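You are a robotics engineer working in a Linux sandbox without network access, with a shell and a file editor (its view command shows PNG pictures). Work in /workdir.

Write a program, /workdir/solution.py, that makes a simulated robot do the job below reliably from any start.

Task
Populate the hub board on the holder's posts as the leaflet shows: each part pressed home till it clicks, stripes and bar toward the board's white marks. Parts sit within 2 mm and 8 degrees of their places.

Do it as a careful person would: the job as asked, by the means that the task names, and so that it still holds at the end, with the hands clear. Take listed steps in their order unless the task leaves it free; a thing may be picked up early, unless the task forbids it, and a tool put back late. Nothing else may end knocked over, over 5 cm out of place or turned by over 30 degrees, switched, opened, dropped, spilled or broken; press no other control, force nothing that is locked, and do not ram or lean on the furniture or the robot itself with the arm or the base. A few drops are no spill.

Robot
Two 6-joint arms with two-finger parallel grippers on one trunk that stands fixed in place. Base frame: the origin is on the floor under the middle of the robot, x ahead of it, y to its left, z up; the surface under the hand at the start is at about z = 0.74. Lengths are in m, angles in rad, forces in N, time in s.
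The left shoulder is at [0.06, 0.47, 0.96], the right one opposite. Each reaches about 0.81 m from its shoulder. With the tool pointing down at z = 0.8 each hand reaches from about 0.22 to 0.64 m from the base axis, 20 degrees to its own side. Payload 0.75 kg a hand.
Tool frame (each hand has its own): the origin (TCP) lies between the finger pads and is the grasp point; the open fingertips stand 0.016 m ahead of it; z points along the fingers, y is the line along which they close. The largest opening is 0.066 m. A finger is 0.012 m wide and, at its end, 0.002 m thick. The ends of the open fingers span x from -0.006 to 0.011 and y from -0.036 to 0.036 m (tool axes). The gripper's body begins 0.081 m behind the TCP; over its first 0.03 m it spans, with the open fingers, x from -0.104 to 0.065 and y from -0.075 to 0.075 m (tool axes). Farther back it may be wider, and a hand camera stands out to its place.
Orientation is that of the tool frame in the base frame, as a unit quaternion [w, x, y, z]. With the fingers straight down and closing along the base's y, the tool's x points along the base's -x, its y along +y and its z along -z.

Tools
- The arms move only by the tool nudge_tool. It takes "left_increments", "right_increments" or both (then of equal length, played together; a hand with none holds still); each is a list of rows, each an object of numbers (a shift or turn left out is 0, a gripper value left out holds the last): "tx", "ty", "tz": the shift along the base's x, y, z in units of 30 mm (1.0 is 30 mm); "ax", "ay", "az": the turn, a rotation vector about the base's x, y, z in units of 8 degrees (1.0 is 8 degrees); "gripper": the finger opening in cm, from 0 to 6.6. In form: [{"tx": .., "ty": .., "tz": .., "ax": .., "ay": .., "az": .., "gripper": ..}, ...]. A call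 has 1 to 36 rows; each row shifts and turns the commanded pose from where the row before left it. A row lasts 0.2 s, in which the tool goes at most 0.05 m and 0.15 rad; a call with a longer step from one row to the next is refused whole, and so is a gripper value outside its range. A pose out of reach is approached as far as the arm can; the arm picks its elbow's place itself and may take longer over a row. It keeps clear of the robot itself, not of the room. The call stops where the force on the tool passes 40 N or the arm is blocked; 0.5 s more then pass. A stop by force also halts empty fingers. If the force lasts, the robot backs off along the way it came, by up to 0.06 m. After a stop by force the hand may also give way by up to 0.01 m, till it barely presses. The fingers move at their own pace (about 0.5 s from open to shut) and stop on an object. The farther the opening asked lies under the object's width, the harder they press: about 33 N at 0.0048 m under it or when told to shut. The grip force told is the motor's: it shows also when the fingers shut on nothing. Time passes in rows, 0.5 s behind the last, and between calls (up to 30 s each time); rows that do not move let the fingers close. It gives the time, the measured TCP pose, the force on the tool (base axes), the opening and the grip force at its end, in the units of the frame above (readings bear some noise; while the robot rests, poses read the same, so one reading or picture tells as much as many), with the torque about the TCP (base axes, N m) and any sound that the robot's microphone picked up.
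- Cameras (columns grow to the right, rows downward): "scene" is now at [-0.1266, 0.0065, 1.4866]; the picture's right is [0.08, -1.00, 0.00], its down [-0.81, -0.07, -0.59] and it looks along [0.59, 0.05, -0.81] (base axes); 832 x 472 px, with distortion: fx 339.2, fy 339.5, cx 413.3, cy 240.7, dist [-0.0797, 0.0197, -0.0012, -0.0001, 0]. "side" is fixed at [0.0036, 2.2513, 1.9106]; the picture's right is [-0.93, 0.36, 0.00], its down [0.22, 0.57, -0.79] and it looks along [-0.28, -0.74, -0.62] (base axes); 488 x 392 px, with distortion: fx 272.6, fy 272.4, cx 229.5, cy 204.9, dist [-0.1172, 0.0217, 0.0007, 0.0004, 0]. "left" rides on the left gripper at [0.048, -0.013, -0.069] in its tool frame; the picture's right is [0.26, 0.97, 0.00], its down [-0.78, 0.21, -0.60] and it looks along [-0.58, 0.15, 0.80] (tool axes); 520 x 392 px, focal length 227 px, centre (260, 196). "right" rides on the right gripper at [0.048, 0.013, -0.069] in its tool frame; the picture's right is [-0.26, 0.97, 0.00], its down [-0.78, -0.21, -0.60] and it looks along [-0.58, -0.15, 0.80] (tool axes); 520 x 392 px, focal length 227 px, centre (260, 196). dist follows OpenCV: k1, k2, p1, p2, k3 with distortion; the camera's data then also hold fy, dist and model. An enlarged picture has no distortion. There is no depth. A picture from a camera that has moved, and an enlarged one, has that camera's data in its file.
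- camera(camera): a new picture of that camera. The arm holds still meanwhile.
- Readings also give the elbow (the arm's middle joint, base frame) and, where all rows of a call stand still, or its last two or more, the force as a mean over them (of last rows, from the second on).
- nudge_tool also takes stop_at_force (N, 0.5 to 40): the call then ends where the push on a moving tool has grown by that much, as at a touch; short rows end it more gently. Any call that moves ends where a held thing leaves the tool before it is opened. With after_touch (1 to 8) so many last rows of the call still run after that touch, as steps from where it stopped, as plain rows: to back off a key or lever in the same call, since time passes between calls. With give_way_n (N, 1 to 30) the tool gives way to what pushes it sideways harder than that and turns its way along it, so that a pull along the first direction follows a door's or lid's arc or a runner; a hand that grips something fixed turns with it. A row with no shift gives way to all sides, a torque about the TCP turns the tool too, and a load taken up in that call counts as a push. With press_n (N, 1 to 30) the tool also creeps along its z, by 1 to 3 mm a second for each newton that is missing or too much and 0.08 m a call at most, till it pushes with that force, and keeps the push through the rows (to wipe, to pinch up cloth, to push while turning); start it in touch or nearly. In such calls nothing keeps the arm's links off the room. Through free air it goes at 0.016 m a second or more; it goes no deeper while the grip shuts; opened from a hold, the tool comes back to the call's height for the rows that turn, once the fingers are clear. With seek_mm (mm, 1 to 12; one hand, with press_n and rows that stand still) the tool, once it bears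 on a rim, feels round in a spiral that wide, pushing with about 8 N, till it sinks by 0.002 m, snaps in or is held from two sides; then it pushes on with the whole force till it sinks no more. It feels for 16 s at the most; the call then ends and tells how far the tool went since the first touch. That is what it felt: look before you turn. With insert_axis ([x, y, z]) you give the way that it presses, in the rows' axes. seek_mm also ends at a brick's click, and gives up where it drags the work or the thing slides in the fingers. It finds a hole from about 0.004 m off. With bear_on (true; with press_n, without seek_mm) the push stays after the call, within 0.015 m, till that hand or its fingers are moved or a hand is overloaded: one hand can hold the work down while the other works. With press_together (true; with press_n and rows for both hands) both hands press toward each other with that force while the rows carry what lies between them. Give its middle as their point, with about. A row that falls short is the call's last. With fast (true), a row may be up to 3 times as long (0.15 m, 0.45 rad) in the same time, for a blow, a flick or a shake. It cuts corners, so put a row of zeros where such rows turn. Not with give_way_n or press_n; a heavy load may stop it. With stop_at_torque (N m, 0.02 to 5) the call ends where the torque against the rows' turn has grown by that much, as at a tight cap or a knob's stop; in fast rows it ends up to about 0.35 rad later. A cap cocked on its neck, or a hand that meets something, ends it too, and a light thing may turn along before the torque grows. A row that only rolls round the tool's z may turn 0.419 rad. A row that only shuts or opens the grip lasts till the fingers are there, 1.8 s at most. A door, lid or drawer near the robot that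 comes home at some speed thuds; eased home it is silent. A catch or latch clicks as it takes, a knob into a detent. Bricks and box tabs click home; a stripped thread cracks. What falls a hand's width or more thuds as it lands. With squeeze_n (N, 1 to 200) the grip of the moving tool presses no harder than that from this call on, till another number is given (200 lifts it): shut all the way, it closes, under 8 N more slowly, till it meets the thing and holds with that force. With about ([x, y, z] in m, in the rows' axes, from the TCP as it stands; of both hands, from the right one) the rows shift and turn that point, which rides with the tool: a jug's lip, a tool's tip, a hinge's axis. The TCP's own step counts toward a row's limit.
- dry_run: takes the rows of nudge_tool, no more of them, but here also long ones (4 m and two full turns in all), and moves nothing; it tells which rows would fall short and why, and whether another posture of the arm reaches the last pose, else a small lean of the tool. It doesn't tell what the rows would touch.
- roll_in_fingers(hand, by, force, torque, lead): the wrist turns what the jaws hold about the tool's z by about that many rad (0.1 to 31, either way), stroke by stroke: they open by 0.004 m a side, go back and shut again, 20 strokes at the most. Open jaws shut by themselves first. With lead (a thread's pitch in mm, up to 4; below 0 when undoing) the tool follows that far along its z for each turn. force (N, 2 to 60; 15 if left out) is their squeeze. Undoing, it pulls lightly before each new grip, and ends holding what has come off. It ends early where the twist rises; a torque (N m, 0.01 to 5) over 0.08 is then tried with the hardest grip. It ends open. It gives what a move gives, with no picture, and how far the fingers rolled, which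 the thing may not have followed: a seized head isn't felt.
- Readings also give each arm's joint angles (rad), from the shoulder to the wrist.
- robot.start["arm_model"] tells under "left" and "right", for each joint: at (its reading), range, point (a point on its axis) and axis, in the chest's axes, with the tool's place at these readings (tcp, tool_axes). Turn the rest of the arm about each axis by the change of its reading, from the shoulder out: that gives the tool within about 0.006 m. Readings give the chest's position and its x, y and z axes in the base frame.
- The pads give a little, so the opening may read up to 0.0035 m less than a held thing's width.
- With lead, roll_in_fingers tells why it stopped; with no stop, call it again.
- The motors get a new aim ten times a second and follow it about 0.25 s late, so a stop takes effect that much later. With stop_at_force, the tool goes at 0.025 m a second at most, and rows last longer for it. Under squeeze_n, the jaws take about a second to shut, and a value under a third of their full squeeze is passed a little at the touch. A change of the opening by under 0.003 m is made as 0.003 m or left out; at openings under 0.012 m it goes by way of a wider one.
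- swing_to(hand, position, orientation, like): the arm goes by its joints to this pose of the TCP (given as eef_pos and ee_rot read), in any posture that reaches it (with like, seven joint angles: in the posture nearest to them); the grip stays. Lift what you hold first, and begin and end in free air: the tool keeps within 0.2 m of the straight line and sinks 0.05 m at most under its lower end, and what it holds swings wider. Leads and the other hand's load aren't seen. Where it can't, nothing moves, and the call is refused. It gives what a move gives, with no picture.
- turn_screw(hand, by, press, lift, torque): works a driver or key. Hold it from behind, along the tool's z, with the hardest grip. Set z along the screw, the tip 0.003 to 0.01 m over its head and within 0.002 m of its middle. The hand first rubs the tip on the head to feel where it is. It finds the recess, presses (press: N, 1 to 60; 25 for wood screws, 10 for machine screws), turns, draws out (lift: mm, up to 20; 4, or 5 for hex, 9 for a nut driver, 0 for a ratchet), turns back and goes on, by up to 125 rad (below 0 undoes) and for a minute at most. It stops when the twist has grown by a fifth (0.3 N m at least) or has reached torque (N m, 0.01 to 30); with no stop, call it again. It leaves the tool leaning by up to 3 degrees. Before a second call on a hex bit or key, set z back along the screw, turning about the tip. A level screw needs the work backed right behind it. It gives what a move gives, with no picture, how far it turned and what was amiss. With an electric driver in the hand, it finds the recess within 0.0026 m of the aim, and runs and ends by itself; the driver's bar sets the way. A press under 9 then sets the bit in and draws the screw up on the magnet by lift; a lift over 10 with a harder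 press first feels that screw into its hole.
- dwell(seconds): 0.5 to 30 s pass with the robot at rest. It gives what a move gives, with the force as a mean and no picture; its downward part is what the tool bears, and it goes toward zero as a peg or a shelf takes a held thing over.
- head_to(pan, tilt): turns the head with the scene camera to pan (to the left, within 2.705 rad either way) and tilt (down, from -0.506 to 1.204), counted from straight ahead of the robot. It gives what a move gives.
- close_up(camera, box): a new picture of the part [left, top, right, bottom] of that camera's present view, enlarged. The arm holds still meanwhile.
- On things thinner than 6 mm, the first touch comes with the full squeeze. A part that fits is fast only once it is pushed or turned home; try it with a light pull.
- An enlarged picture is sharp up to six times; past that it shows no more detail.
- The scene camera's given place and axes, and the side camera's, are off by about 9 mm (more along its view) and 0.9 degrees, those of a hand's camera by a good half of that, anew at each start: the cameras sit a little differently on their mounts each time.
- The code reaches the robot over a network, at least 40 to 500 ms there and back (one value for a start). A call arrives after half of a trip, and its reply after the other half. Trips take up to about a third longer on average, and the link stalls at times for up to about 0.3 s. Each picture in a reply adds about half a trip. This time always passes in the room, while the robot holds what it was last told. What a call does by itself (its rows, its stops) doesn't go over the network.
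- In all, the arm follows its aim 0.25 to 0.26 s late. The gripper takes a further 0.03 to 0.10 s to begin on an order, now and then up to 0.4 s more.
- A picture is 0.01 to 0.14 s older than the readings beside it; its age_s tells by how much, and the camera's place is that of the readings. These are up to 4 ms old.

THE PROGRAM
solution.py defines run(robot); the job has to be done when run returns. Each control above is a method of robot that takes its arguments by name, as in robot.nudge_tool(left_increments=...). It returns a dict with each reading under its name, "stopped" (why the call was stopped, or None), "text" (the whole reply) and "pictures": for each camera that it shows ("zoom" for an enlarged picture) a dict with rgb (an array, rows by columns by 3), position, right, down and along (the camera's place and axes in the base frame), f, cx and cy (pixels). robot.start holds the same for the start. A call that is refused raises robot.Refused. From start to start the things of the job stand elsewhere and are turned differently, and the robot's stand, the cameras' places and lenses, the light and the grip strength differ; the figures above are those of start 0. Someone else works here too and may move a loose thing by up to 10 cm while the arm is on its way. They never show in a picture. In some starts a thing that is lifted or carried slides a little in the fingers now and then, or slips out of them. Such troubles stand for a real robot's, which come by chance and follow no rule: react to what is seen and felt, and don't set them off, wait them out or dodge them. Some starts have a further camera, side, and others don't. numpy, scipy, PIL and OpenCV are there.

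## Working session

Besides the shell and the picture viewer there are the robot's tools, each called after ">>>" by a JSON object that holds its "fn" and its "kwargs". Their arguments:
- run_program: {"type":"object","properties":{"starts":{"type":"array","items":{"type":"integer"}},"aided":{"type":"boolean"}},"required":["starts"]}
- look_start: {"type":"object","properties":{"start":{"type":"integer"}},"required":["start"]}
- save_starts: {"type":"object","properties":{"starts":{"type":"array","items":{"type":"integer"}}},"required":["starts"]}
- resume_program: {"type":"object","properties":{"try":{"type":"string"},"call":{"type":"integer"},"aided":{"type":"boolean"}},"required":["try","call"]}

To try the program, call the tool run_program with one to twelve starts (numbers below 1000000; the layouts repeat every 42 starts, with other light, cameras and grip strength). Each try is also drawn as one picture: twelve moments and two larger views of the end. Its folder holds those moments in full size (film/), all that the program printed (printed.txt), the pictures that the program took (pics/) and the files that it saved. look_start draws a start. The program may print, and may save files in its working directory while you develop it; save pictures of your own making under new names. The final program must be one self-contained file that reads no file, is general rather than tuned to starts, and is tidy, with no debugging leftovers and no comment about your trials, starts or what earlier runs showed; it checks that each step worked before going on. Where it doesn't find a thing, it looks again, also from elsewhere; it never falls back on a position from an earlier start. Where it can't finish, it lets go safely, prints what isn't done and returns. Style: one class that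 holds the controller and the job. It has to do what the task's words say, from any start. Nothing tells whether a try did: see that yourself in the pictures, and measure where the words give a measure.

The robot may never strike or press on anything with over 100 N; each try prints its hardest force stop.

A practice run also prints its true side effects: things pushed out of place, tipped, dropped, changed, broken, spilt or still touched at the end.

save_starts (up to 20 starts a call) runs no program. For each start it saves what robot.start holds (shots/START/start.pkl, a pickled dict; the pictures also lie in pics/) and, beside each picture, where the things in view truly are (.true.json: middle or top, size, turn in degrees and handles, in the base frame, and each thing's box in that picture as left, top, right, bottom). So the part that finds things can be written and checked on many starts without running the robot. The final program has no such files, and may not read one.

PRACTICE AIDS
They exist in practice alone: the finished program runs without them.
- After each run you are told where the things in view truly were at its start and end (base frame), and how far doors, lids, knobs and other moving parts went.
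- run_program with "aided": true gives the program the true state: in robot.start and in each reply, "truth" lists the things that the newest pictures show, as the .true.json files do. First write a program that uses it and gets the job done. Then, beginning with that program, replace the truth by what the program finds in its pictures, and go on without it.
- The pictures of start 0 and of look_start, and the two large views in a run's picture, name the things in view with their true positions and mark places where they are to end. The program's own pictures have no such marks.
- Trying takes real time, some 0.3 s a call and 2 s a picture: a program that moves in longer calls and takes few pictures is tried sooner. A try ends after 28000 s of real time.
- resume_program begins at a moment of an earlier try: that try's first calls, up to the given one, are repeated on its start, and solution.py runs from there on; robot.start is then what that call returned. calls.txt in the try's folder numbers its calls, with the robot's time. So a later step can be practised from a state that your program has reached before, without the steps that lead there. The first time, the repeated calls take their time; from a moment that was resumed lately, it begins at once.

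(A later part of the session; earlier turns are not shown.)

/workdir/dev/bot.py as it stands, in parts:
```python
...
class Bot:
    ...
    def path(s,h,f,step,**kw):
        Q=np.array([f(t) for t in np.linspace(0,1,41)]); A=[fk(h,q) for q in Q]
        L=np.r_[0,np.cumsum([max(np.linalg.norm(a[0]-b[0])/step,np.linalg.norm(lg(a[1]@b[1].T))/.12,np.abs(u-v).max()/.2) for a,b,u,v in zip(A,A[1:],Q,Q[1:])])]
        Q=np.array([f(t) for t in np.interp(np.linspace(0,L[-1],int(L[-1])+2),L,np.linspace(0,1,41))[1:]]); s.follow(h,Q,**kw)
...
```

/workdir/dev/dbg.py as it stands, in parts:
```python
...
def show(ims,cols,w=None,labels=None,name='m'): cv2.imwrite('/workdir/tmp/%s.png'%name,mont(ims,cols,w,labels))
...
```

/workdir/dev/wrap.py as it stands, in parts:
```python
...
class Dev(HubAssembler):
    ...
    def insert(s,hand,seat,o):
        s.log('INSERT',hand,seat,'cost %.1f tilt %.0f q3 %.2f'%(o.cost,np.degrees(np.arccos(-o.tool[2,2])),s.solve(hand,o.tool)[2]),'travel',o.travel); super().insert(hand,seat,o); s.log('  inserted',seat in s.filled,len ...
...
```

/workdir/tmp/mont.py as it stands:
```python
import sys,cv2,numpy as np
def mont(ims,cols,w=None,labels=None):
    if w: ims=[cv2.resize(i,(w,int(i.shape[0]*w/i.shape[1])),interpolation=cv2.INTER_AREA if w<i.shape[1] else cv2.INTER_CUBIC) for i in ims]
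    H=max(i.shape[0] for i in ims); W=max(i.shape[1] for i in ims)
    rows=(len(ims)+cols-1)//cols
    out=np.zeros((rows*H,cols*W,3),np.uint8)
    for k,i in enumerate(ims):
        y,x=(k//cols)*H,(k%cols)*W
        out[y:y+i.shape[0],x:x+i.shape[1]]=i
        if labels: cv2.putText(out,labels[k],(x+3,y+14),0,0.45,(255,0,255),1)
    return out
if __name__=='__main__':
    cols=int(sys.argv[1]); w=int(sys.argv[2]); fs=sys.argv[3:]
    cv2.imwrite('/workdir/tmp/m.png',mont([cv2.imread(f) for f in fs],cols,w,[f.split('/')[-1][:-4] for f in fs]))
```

View /workdir/tmp/m.png

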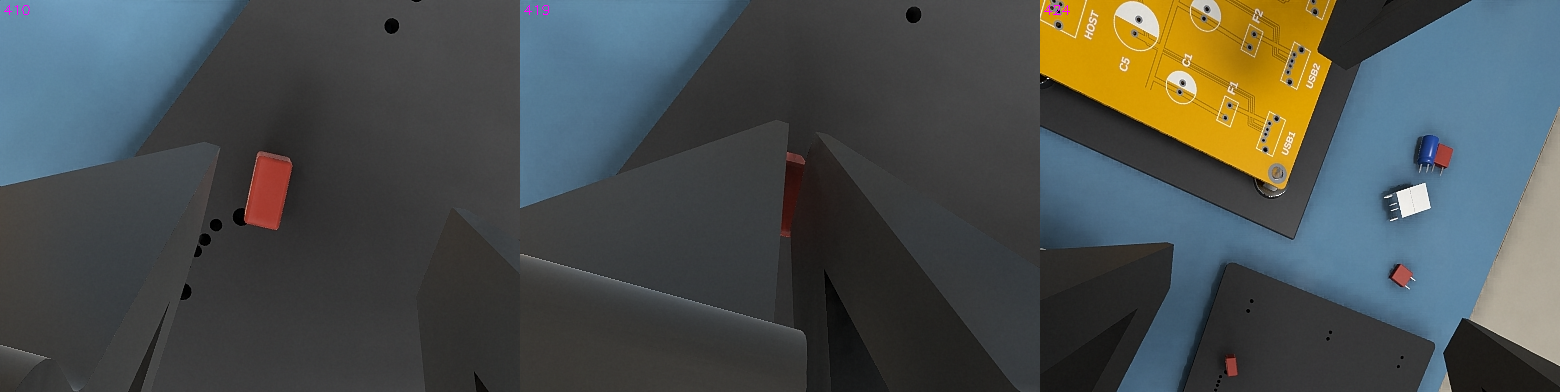

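```bash
cd /workdir && python3 - <<'E'
import sys,os; sys.path.insert(0,'dev')
from dbg import *
ims=[cv2.imread('runs/042_start73/f%04d_hold.jpg'%n) for n in (482,488,502,516)]
print([i.shape for i in ims])
show(ims,4,None,['482','488','502','516'])
E
grep -E "fingers" runs/042_start73/log.txt | head; cat src/c_vision.py
```

```text
[(704, 352, 3), (704, 704, 3), (704, 704, 3), (704, 704, 3)]
39 t99 fingers left [-0.21 -0.27 -0.04] [ 0.  0. -0.] [np.float64(0.77), np.float64(0.84)]
72 t182 fingers right [ 0.79 -0.23  0.33] [-0.  0.  0.] [np.float64(0.61), np.float64(0.74)]


# ---------------------------------------------------------------- pictures
# A picture has rgb, a camera matrix K and the camera's pose. A view is a piece of it, seen square on
# and scaled to mm at a point of interest, with its edge elements.

def project(picture, points):
    p = apply(inverse(picture.camera), points) @ picture.K.T
    return p[..., :2] / p[..., 2:]


def on_plane(picture, pixels, height):
    rays = np.c_[pixels, np.ones(len(pixels))] @ (picture.camera[:3, :3] @ np.linalg.inv(picture.K)).T
    return picture.camera[:3, 3] + rays * (height - picture.camera[2, 3]) / rays[:, 2:]


def warp(picture, matrix, size, rgb=None):
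    """The picture resampled by a map from new to old pixels, and where it has content."""
    rgb = picture.rgb.astype(np.float32) if rgb is None else rgb
    image = cv2.warpPerspective(rgb, matrix, size, flags=cv2.INTER_CUBIC | cv2.WARP_INVERSE_MAP,
                                borderMode=cv2.BORDER_REPLICATE)
    inside = cv2.warpPerspective(np.ones(rgb.shape[:2], np.uint8), matrix, size,
                                 flags=cv2.INTER_NEAREST | cv2.WARP_INVERSE_MAP)
    return np.clip(image, 0, 255), cv2.erode(inside, np.ones((7, 7)))


def from_above(picture, plane, size):
    """A map of the picture on a plane, one pixel to the mm, with the plane's origin in its middle."""
    T = inverse(picture.camera) @ plane @ shift(np.r_[-np.array(size) / 2, 0])
    return warp(picture, picture.K @ T[:3, [0, 1, 3]], size)


def colour_match(rgb, colour):
    """From 1 where pixels have this colour to -1 where they do not."""
    r, g, b = np.moveaxis(rgb, -1, 0)
    total = r + g + b + 30
    value = {'red': lambda: np.minimum((r - g) / total - .17, .1 - (g - b) / total) / .04,
             'copper': lambda: np.minimum((r - g) / total - .12, (g - b) / total - .05) / .04,
             'blue': lambda: ((b - g) / total - .22) / .06,
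             'mat': lambda: ((b - r) / total - .07) / .04,
             'yellow': lambda: np.minimum((g - b) / total - .15, (r - g) / total + .03) / .04,
             'green': lambda: ((g - np.maximum(r, b)) / total - .04) / .04,
             'black': lambda: np.log(330 / total) / .3}[colour]()
    return np.clip(value, -1, 1)


def view_of(picture, point, half=22., doubt=.4):
    """The view of what lies within half of a point; doubt tells how far its aim may be off."""
    centre, n = picture.camera[:3, 3], 352
    camera, distance, pitch = frame(point - centre, picture.camera[:3, 0], centre), norm(point - centre), 2 * half / n
    K = np.array([[distance / pitch, 0, n / 2 - .5], [0, distance / pitch, n / 2 - .5], [0, 0, 1]])
    density, rgb = picture.K[0, 0] / K[0, 0], picture.rgb.astype(np.float32)
    if density > 1.2:
        rgb = cv2.GaussianBlur(rgb, (0, 0), .45 * density)
    image, inside = warp(picture, picture.K @ (inverse(picture.camera) @ camera)[:3, :3] @ np.linalg.inv(K), (n, n), rgb)
    blur = max(1., 1 / density)
    smooth = cv2.GaussianBlur(np.sqrt(image + 8), (0, 0), .9 * blur)
    gx, gy = (cv2.Sobel(smooth, -1, a, 1 - a) / 8 for a in (1, 0))
    xx, yy, xy = (gx * gx).sum(2), (gy * gy).sum(2), (gx * gy).sum(2)
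    slope = np.sqrt(np.hypot(xx - yy, 2 * xy))
    row, column = np.nonzero((slope > .03 / blur) & (inside > 0))
    normal = direction(.5 * np.arctan2(2 * xy, xx - yy)[row, column])[:, :2]
    far_before, before, peak, after, far_after = (
        map_coordinates(slope, [row + o * normal[:, 1], column + o * normal[:, 0]], order=1)
        for o in (-3.5 * blur, -1, 0, 1, 3.5 * blur))
    sharp = (peak - np.minimum(far_before, far_after)) * blur
    keep = (peak > before) & (peak >= after) & (sharp > max(.05, 3 * np.median(slope) * blur)) & (sharp > .45 * peak * blur)
    offset = (before - after) / (2 * (before + after - 2 * peak) - 1e-9)
    points = (np.c_[column, row] + offset[:, None] * normal - n / 2 + .5) * pitch
    return Record(camera=camera, distance=distance, half=half, pitch=pitch, image=image.astype(np.uint8), inside=inside,
                  points=np.vstack([points[keep], (999, 999)]), normals=np.vstack([normal[keep], (1, 0)]),
                  strength=np.r_[np.sqrt(np.minimum(sharp[keep] / .25, 1)), 0], trees={}, doubt=doubt,
                  screens=placed(inverse(camera), picture.screens))


def sample(view, layer, uv):
    index = np.clip(((uv + view.half) / view.pitch).astype(int), 0, len(layer) - 1)
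    return layer[index[..., 1], index[..., 0]]


def in_view(view, points):
    seen = apply(inverse(view.camera), points)
    return seen[..., :2] / seen[..., 2:] * view.distance


def within(corners, points, margin):
    """Whether points of a plane lie in the hull of some corners, widened by a margin."""
    sides = ConvexHull(corners).equations
    return (points @ sides[:, :2].T + sides[:, 2]).max(1) < margin


def busyness(view, points):
    """The length of the edges round each point, as far as they do not all run the same way."""
    weight = np.exp(-cdist(in_view(view, points), view.points, 'sqeuclidean') / 72) * view.strength * view.pitch
    return weight.sum(1) - np.abs(weight @ (view.normals @ [1, 1j]) ** 2)


def in_sight(view, uv):
    return (np.abs(uv).max(-1) < view.half) * sample(view, view.inside, uv)


def nearest_edge(view, uv, normals, scale):
    """Distance to, and index of, the view's nearest edge element of like direction."""
    def key(p, n):
        return np.concatenate([p, scale * (n[..., :1] ** 2 - n[..., 1:] ** 2), 2 * scale * n[..., :1] * n[..., 1:]], -1)
    if scale not in view.trees:
        view.trees[scale] = cKDTree(key(view.points, view.normals))
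    distance, index = view.trees[scale].query(key(uv, normals), distance_upper_bound=2 * scale)
    return np.minimum(distance, 99), np.minimum(index, len(view.points) - 1)


def behind_solids(solids, points, rays):
    """Whether the rays from these points run into one of a model's solids."""
    hidden, skin = np.zeros(points.shape[:-1], bool), .12
    rays = np.where(np.abs(rays) < 1e-6, 1e-6, rays)
    for x, y, bottom, top, a, b in solids:
        p = points - np.float32([x, y, (bottom + top) / 2])
        halves = {2: (top - bottom) / 2, 0: a, 1: b} if b else {2: (top - bottom) / 2}
        spans = [(-p[..., i] / rays[..., i], (half - skin) / np.abs(rays[..., i])) for i, half in halves.items()]
        if not b:
            flat = (rays[..., :2] ** 2).sum(-1)
            middle = -(p * rays)[..., :2].sum(-1) / flat
            square = middle ** 2 - ((p[..., :2] ** 2).sum(-1) - (a - skin) ** 2) / flat
            spans.append((middle, np.sign(square) * np.sqrt(np.abs(square))))
        hidden |= np.min([m + w for m, w in spans], 0) > np.maximum(np.max([m - w for m, w in spans], 0), 0)
    return hidden


def behind_screens(screens, eye, points, skin=.25):
    """Whether points are hidden from an eye by a convex screen such as a finger."""
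    rays = (points - eye).astype(np.float32)
    hidden = np.zeros(rays.shape[:-1], bool)
    for normals, offsets in screens:
        slope = rays @ normals.T.astype(np.float32)
        cut = (offsets - skin - eye @ normals.T).astype(np.float32) / np.where(np.abs(slope) < 1e-6, 1e-6, slope)
        hidden |= np.minimum(np.where(slope > 0, cut, 9).min(-1), .994) > np.where(slope < 0, cut, 0).max(-1)
    return hidden


def draw(model, T, view):
    """Places, normals, visible weights and camera coordinates of a model's edges at the poses T."""
    edges, local = model.edges, (inverse(view.camera) @ T).astype(np.float32)
    rays = inverse(local)[:, None, :3, 3].astype(np.float32) - edges[:, :3]
    points = edges[:, :3] + edges[:, 6:7] * unit(np.cross(edges[:, 3:6], rays))
    seen = points @ local[:, :3, :3].transpose(0, 2, 1) + local[:, None, :3, 3]
    tangent = edges[:, 3:6] @ local[:, :3, :3].transpose(0, 2, 1)
    uv = seen[..., :2] / seen[..., 2:]
    along = tangent[..., :2] - uv * tangent[..., 2:]
    hidden = behind_solids(model.solids, points, rays) | behind_screens(view.screens, ORIGIN, seen)
    weight = edges[:, 7] * norm(along) * ~hidden
    facing = (unit(edges[model.plain:, :3] * [1, 1, 0]) * unit(rays[:, model.plain:])).sum(-1)
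    weight[:, model.plain:] *= np.clip(3 * facing - .6, 0, 1)
    return uv * view.distance, unit(along)[..., ::-1] * [-1, 1], weight, seen


def paint_score(model, T, views):
    """How well the model's patches of colour agree with the views; white and dim count against the first patch."""
    score = np.zeros(len(T))
    for view in views:
        local, base = inverse(view.camera) @ T, None
        for colour, weight, patch in model.paint:
            seen, normals = apply(local, patch[:, :3]), patch[:, 3:] @ local[:, :3, :3].transpose(0, 2, 1)
            uv = seen[..., :2] / seen[..., 2:] * view.distance
            facing = np.maximum(-(normals * unit(seen)).sum(-1) - .2, 0)
            facing = facing * in_sight(view, uv) * ~behind_screens(view.screens, ORIGIN, seen, -.4)
            rgb = sample(view, view.image, uv).astype(float)
            level = np.log(rgb.min(-1) + 10)
            if base is None:
                match, base = colour_match(rgb, colour), ((facing * level).sum(1) + 1.2) / (facing.sum(1) + .3)
            else:
                match = np.clip((level - base[:, None] - .45) / .3, -1, 1)
                match = match if colour == 'white' else -2 * np.maximum(match, 0)
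            score += weight * (facing * match).sum(1) / np.maximum(facing.sum(1), .15 * len(patch))
    return score


def refine(model, T, views, widths=(1, 1, .6, .6, .35, .35, .2, .2), doubt=None):
    """Draw the poses T onto the views' edges; doubt is their covariance (turn, then shift).

    The results come best first, each with its score and the share of its edges that were found.
    """
    start, T, n = T, T.copy(), 6 + 2 * len(views)
    prior = np.diag(np.r_[np.zeros(6), np.repeat([(.15 / view.doubt) ** 2 for view in views], 2)])
    prior = np.tile(prior, (len(T), 1, 1))
    if doubt is not None:
        prior[:, :6, :6] = .15 ** 2 * np.linalg.inv(doubt)
    state = np.zeros((len(T), n))
    for width in np.multiply(widths, max(views[0].pitch / .15, 1)):
        middle = apply(T, model.middle)
        state[:, :6] = np.c_[twist(T @ inverse(start)), middle - apply(start, model.middle)]
        A, b = prior + np.diag([20.] * 3 + [.5] * (n - 3)), -(prior @ state[..., None])[..., 0]
        found = total = 0
        for i, view in enumerate(views):
            uv, normals, weight, seen = draw(model, T, view)
            uv = uv + state[:, None, 6 + 2 * i:8 + 2 * i]
            weight = weight * in_sight(view, uv)
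            distance, index, use = np.full(weight.shape, 99.), np.zeros(weight.shape, int), weight > 0
            distance[use], index[use] = nearest_edge(view, uv[use], normals[use], max(1.5 * width, .4))
            pull = np.exp(-.5 * (distance / width) ** 2) * view.strength[index] * weight
            across = np.concatenate([normals, -(normals * uv).sum(-1, keepdims=True) / view.distance], -1)
            across = across * view.distance / seen[..., 2:] @ view.camera[:3, :3].T
            J = np.zeros(weight.shape + (n,))
            J[..., :3], J[..., 3:6] = np.cross(apply(view.camera, seen) - middle[:, None], across), across
            J[..., 6 + 2 * i:8 + 2 * i] = normals
            A += (J * pull[..., None]).transpose(0, 2, 1) @ J
            b += np.einsum('hn,hnj->hj', pull * ((view.points[index] - uv) * normals).sum(-1), J)
            found, total = found + pull.sum(1), total + weight.sum(1)
        step = np.linalg.solve(A, b[..., None])[..., 0]
        T, state = shift(step[:, 3:6]) @ about(turn(step[:, :3]), middle) @ T, state + step
    score = found - .25 * total + paint_score(model, T, views) - 20 * np.einsum('hi,hij,hj->h', state, prior, state)
    return [Record(pose=T[i], score=score[i], share=found[i] / (total[i] + 1e-6), length=total[i])
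            for i in np.argsort(-score)]


def search(model, T, views, reach, cell=.75, keep=16):
    """The most promising of the poses T, each shifted by up to reach to where it fits best."""
    k = int(np.ceil(reach / cell))
    steps = np.stack(grid(*[np.arange(-k, k + 1)] * 3), -1)
    steps = steps[norm(steps) <= k]
    scores = -.1 * norm(steps).astype(np.float32)
    for view in views:
        n = int(2 * view.half / cell)
        uv = np.stack(np.meshgrid(*[(np.arange(n) + .5) * cell - view.half] * 2), -1)
        shape, turns = (8, n, n, 2), direction(np.arange(8) * np.pi / 8)[:, None, None, :2]
        distance, index = nearest_edge(view, np.broadcast_to(uv, shape), np.broadcast_to(turns, shape), cell * 4 / 3)
        field = (np.exp(-.5 * (distance / cell) ** 2) * view.strength[index] - .3) * in_sight(view, uv)
        field = np.pad(field.astype(np.float32), ((0, 0), (k, k), (k, k)))
        windows = np.lib.stride_tricks.sliding_window_view(field, (2 * k + 1,) * 2, (1, 2)).reshape(8 * n * n, -1)
        uv, normals, weight, _ = draw(model, T, view)
        i, j = np.nonzero(weight * (np.abs(uv).max(-1) < view.half))
        x, y = np.clip(((uv[i, j] + view.half) / cell).astype(int), 0, n - 1).T
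        way = np.round(np.arctan2(normals[i, j, 1], normals[i, j, 0]) * 8 / np.pi).astype(int) % 8
        template = sparse.csr_matrix((weight[i, j].astype(np.float32), (i, (way * n + y) * n + x)), (len(T), 8 * n * n))
        x, y = np.round(steps @ view.camera[:3, :2]).astype(int).T + k
        scores = scores + (template @ windows)[:, y * (2 * k + 1) + x]
    T = shift(steps[scores.argmax(1)] * cell) @ T
    chosen = []
    for i in np.argsort(-scores.max(1) - paint_score(model, T, views))[:40 * keep]:
        if len(chosen) < keep and all(np.sum(T[i, :3, :3] * T[j, :3, :3]) < 2.92 for j in chosen):
            chosen.append(i)
    return T[chosen]


def register(view, model, T, reach):
    """The shift of a view, across its line of sight, by which a model shows in it; and the edge length found."""
    uv, normals, weight, _ = (a[0] for a in draw(model, T[None], view))
    use = weight * in_sight(view, uv) > 0
    uv, normals, weight = uv[use], normals[use], weight[use]
    cell = max(.25, reach / 7)
    steps = np.stack(grid(*[np.arange(-reach, reach + .01, cell)] * 2), -1)[:, None]
    distance, index = nearest_edge(view, uv + steps, np.broadcast_to(normals, (len(steps),) + uv.shape), 2 * cell)
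    offset = steps[np.argmax(np.exp(-.5 * (distance / cell) ** 2) * view.strength[index] @ weight), 0]
    for width in (cell, cell / 2, cell / 2, .15 + cell / 9, .1 + cell / 9):
        distance, index = nearest_edge(view, uv + offset, normals, max(2 * width, .4))
        pull = np.exp(-.5 * (distance / width) ** 2) * view.strength[index] * weight
        error = ((view.points[index] - uv - offset) * normals).sum(1)
        offset = offset + np.linalg.solve(normals.T * pull @ normals + .2 * np.eye(2), normals.T @ (pull * error))
    return view.camera[:3, :2] @ offset, np.linalg.eigvalsh(normals.T * pull @ normals)[0]


def track(model, T, views, reach, doubt):
    """The fit next to a pose, which first slides, as level as may be, to where the views show it."""
    seen = np.cumsum([register(view, model, T, reach)[0] for view in views], 0)
    across = np.cumsum([view.camera[:3, :2] @ view.camera[:3, :2].T for view in views], 0) + np.diag([0, 0, .01])
    return refine(model, shift([*np.linalg.solve(across, seen[..., None])[..., 0], ORIGIN]) @ T, views, doubt=doubt)[0]


def identify(views, point, kinds, leaning):
    """The best fit of a part of one of these kinds that lies, or may also lean, near a point."""
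    fits = [Record(score=-np.inf, share=0)]
    for kind in kinds:
        colour, model, T = PARTS[kind].colour, part_model(kind), resting_attitudes(kind)
        if not colour or max((colour_match(view.image.astype(float), colour) > 0).mean() for view in views) > .003:
            if leaning:
                T = np.concatenate([T, pose(Rotation.random(1500, random_state=0).as_matrix())])
            fit = refine(model, search(model, shift(point - middle_of(kind, T)) @ T, views, 9), views)[0]
            if fit.share > .44:
                T = search(model, shift(middle_of(kind, fit.pose) - middle_of(kind, T)) @ T, views, 6, keep=8)
                fit = refine(model, np.concatenate([T, lookalikes(kind, fit.pose)]), views)[0]
            fits.append(Record(kind=kind, pose=fit.pose, score=fit.score / len(views), share=fit.share))
    return max(fits, key=lambda fit: fit.score)


def dark_spots(picture, radius):
    level = np.log(picture.rgb.astype(np.float32).sum(2) + 20)
    level = cv2.GaussianBlur(level, (0, 0), max(.7, .45 * radius))
    disc = cv2.getStructuringElement(cv2.MORPH_ELLIPSE, (2 * int(2 * radius) + 3,) * 2)
    depth = cv2.morphologyEx(level, cv2.MORPH_CLOSE, disc) - level
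    floor = np.maximum(3 * cv2.blur(depth, (int(16 * radius) + 1,) * 2), .22)
    y, x = np.add(np.nonzero(((depth == cv2.dilate(depth, np.ones((3, 3)))) & (depth > floor))[3:-3, 3:-3]), 3)
    sides = ((depth[y, x - 1], depth[y, x + 1]), (depth[y - 1, x], depth[y + 1, x]))
    return np.c_[x, y] + np.stack([(a - b) / (2 * (a + b - 2 * depth[y, x]) - 1e-6) for a, b in sides], -1)


def find_holes(picture, holes, plate):
    """The camera's pose in the frame of a plate that lies roughly as given, from its pattern of holes."""
    local = Record(camera=inverse(plate) @ picture.camera, K=picture.K)
    spots = dark_spots(picture, .7 * picture.K[0, 0] / inverse(local.camera)[2, 3])
    flat = on_plane(local, spots, 0)[:, :2]
    flat, guesses, best = flat[norm(flat) < 110], [], None
    if len(flat) < 12:
        return None
    for angle, scale in product(np.radians(np.arange(-9, 10, 1.5)), np.arange(.82, 1.19, .03)):
        pattern = scale * apply(spin(EZ, angle), holes)
        steps = (flat[:, None] - pattern[:, :2]).reshape(-1, 2)
        cells = (steps[np.abs(steps).max(1) < 40] // 2 + 20).astype(int) @ [40, 1]
        votes = cv2.blur(np.bincount(cells, minlength=1600).reshape(40, 40).astype(np.float32), (2, 2))
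        peaks = (votes * (votes == cv2.dilate(votes, np.ones((9, 9))))).ravel()
        guesses += [(peaks[i], pattern + np.r_[2 * np.array(divmod(i, 40)) - 40, 0]) for i in np.argsort(-peaks)[:3]]
    tree, seen_from = cKDTree(spots), inverse(local.camera)
    for _, pattern in sorted(guesses, key=lambda guess: -guess[0])[:60]:
        uv, r, t = project(local, pattern), twist(seen_from)[:, None], seen_from[:3, 3:].copy()
        for gate in (7, 5, 4, 3, 2, 1.2, 1.2):
            distance, index = tree.query(uv)
            near = distance < gate
            if near.sum() < 12:
                break
            _, r, t = cv2.solvePnP(holes[near], spots[index[near]], picture.K, None, r, t, True)
            uv = cv2.projectPoints(holes, r, t, picture.K, None)[0][:, 0]
        else:
            score = np.exp(-2 * distance ** 2).sum()
            if score > (best.score if best else .6 * len(holes)):
                best = Record(score=score, camera=inverse(shift(t[:, 0]) @ turn(r[:, 0])), centre=holes[near].mean(0))
    return best


def find_corners(picture, colour, size, near, extent=(800, 640)):
    """The corners of a rectangle of this colour and size that lies in the plane of the pose near, or None."""
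    image, inside = from_above(picture, near, extent)
    mask = cv2.morphologyEx(((colour_match(image, colour) > 0) * inside).astype(np.uint8), cv2.MORPH_OPEN, np.ones((3, 3)))
    mask, found = cv2.morphologyEx(mask, cv2.MORPH_CLOSE, np.ones((5, 5))), []
    for contour in cv2.findContours(mask, cv2.RETR_EXTERNAL, cv2.CHAIN_APPROX_NONE)[0]:
        centre, sides, angle = cv2.minAreaRect(contour)
        quarters = round(angle / 90)
        sides = np.roll(sides, quarters)
        misfit = np.abs(sides / size - 1).max()
        if misfit < .13:
            found.append((misfit, shift([*centre, 0]) @ spin(EZ, np.radians(angle - 90 * quarters)), sides, contour[:, 0]))
    if not found:
        return None
    _, T, sides, contour = min(found, key=lambda plate: plate[0])
    points, lines = apply(inverse(T), np.c_[contour, 0 * contour[:, 0]])[:, :2], []
    for axis, sign in ((1, -1), (0, 1), (1, 1), (0, -1)):
        along, out = points[:, 1 - axis], sign * points[:, axis]
        slope, level = grid(np.linspace(-.06, .06, 41), sides[axis] / 2 - np.arange(0, 14, .5))
        best = np.argmax(np.exp(-(out - level[:, None] - slope[:, None] * along) ** 2).sum(1))
        lines.append(np.r_[np.roll([sign, -slope[best]], axis), -level[best] - .5])
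    corners = np.cross(np.roll(lines, 1, 0), lines)
    return apply(near @ shift(np.r_[-np.array(extent) / 2, 0]) @ T, corners / corners[:, 2:] - EZ)


def plate_pose(corners):
    return frame(EZ, corners[1] + corners[2] - corners[0] - corners[3], corners.mean(0))


def camera_by_corners(picture, seen, true):
    """The pose from which a picture was taken, given where it seems to show some corners and where they are."""
    start = inverse(picture.camera)
    _, r, t = cv2.solvePnP(true, project(picture, seen), picture.K, None, twist(start)[:, None], start[:3, 3:].copy(), True)
    return inverse(shift(t[:, 0]) @ turn(r[:, 0]))


def find_clutter(picture, mat, size):
    """The outlines of large things that lie on the table beside the mat."""
    image, inside = from_above(picture, mat, size)
    u, v = np.abs(np.meshgrid(*[np.arange(n) - n / 2 for n in size]))
    beside = (inside > 0) & (u > MAT_SIZE[0] / 2 + 8) & (v < 215)
    level = np.log(cv2.GaussianBlur(image, (0, 0), 2) + 15)
    level -= np.median(level[beside & (u < MAT_SIZE[0] / 2 + 70)], 0)
    mask = (beside & (np.ptp(level, axis=2) > .35)).astype(np.uint8)
    mask = cv2.morphologyEx(cv2.morphologyEx(mask, cv2.MORPH_OPEN, np.ones((7, 7))), cv2.MORPH_CLOSE, np.ones((5, 5)))
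    contours = [c[:, 0] for c in cv2.findContours(mask, cv2.RETR_EXTERNAL, cv2.CHAIN_APPROX_SIMPLE)[0] if cv2.contourArea(c) > 1500]
    return [apply(mat, np.c_[c - np.array(size) / 2, 0 * c[:, 0]]) for c in contours]


def odd_spots(picture, plane, size):
    """A map of how much each place on a plane differs from the lines of background that run through it."""
    image, inside = from_above(picture, plane, size)
    level = np.log(cv2.GaussianBlur(image, (0, 0), .8) + 15)
    level = level + 1.5 * (level - level.mean(2, keepdims=True))
    odd = np.min([norm(level - median_filter(level, shape)) for shape in ((51, 1, 1), (1, 51, 1))], 0)
    return cv2.GaussianBlur(np.minimum(odd, .5) * inside, (0, 0), 2.5)
```

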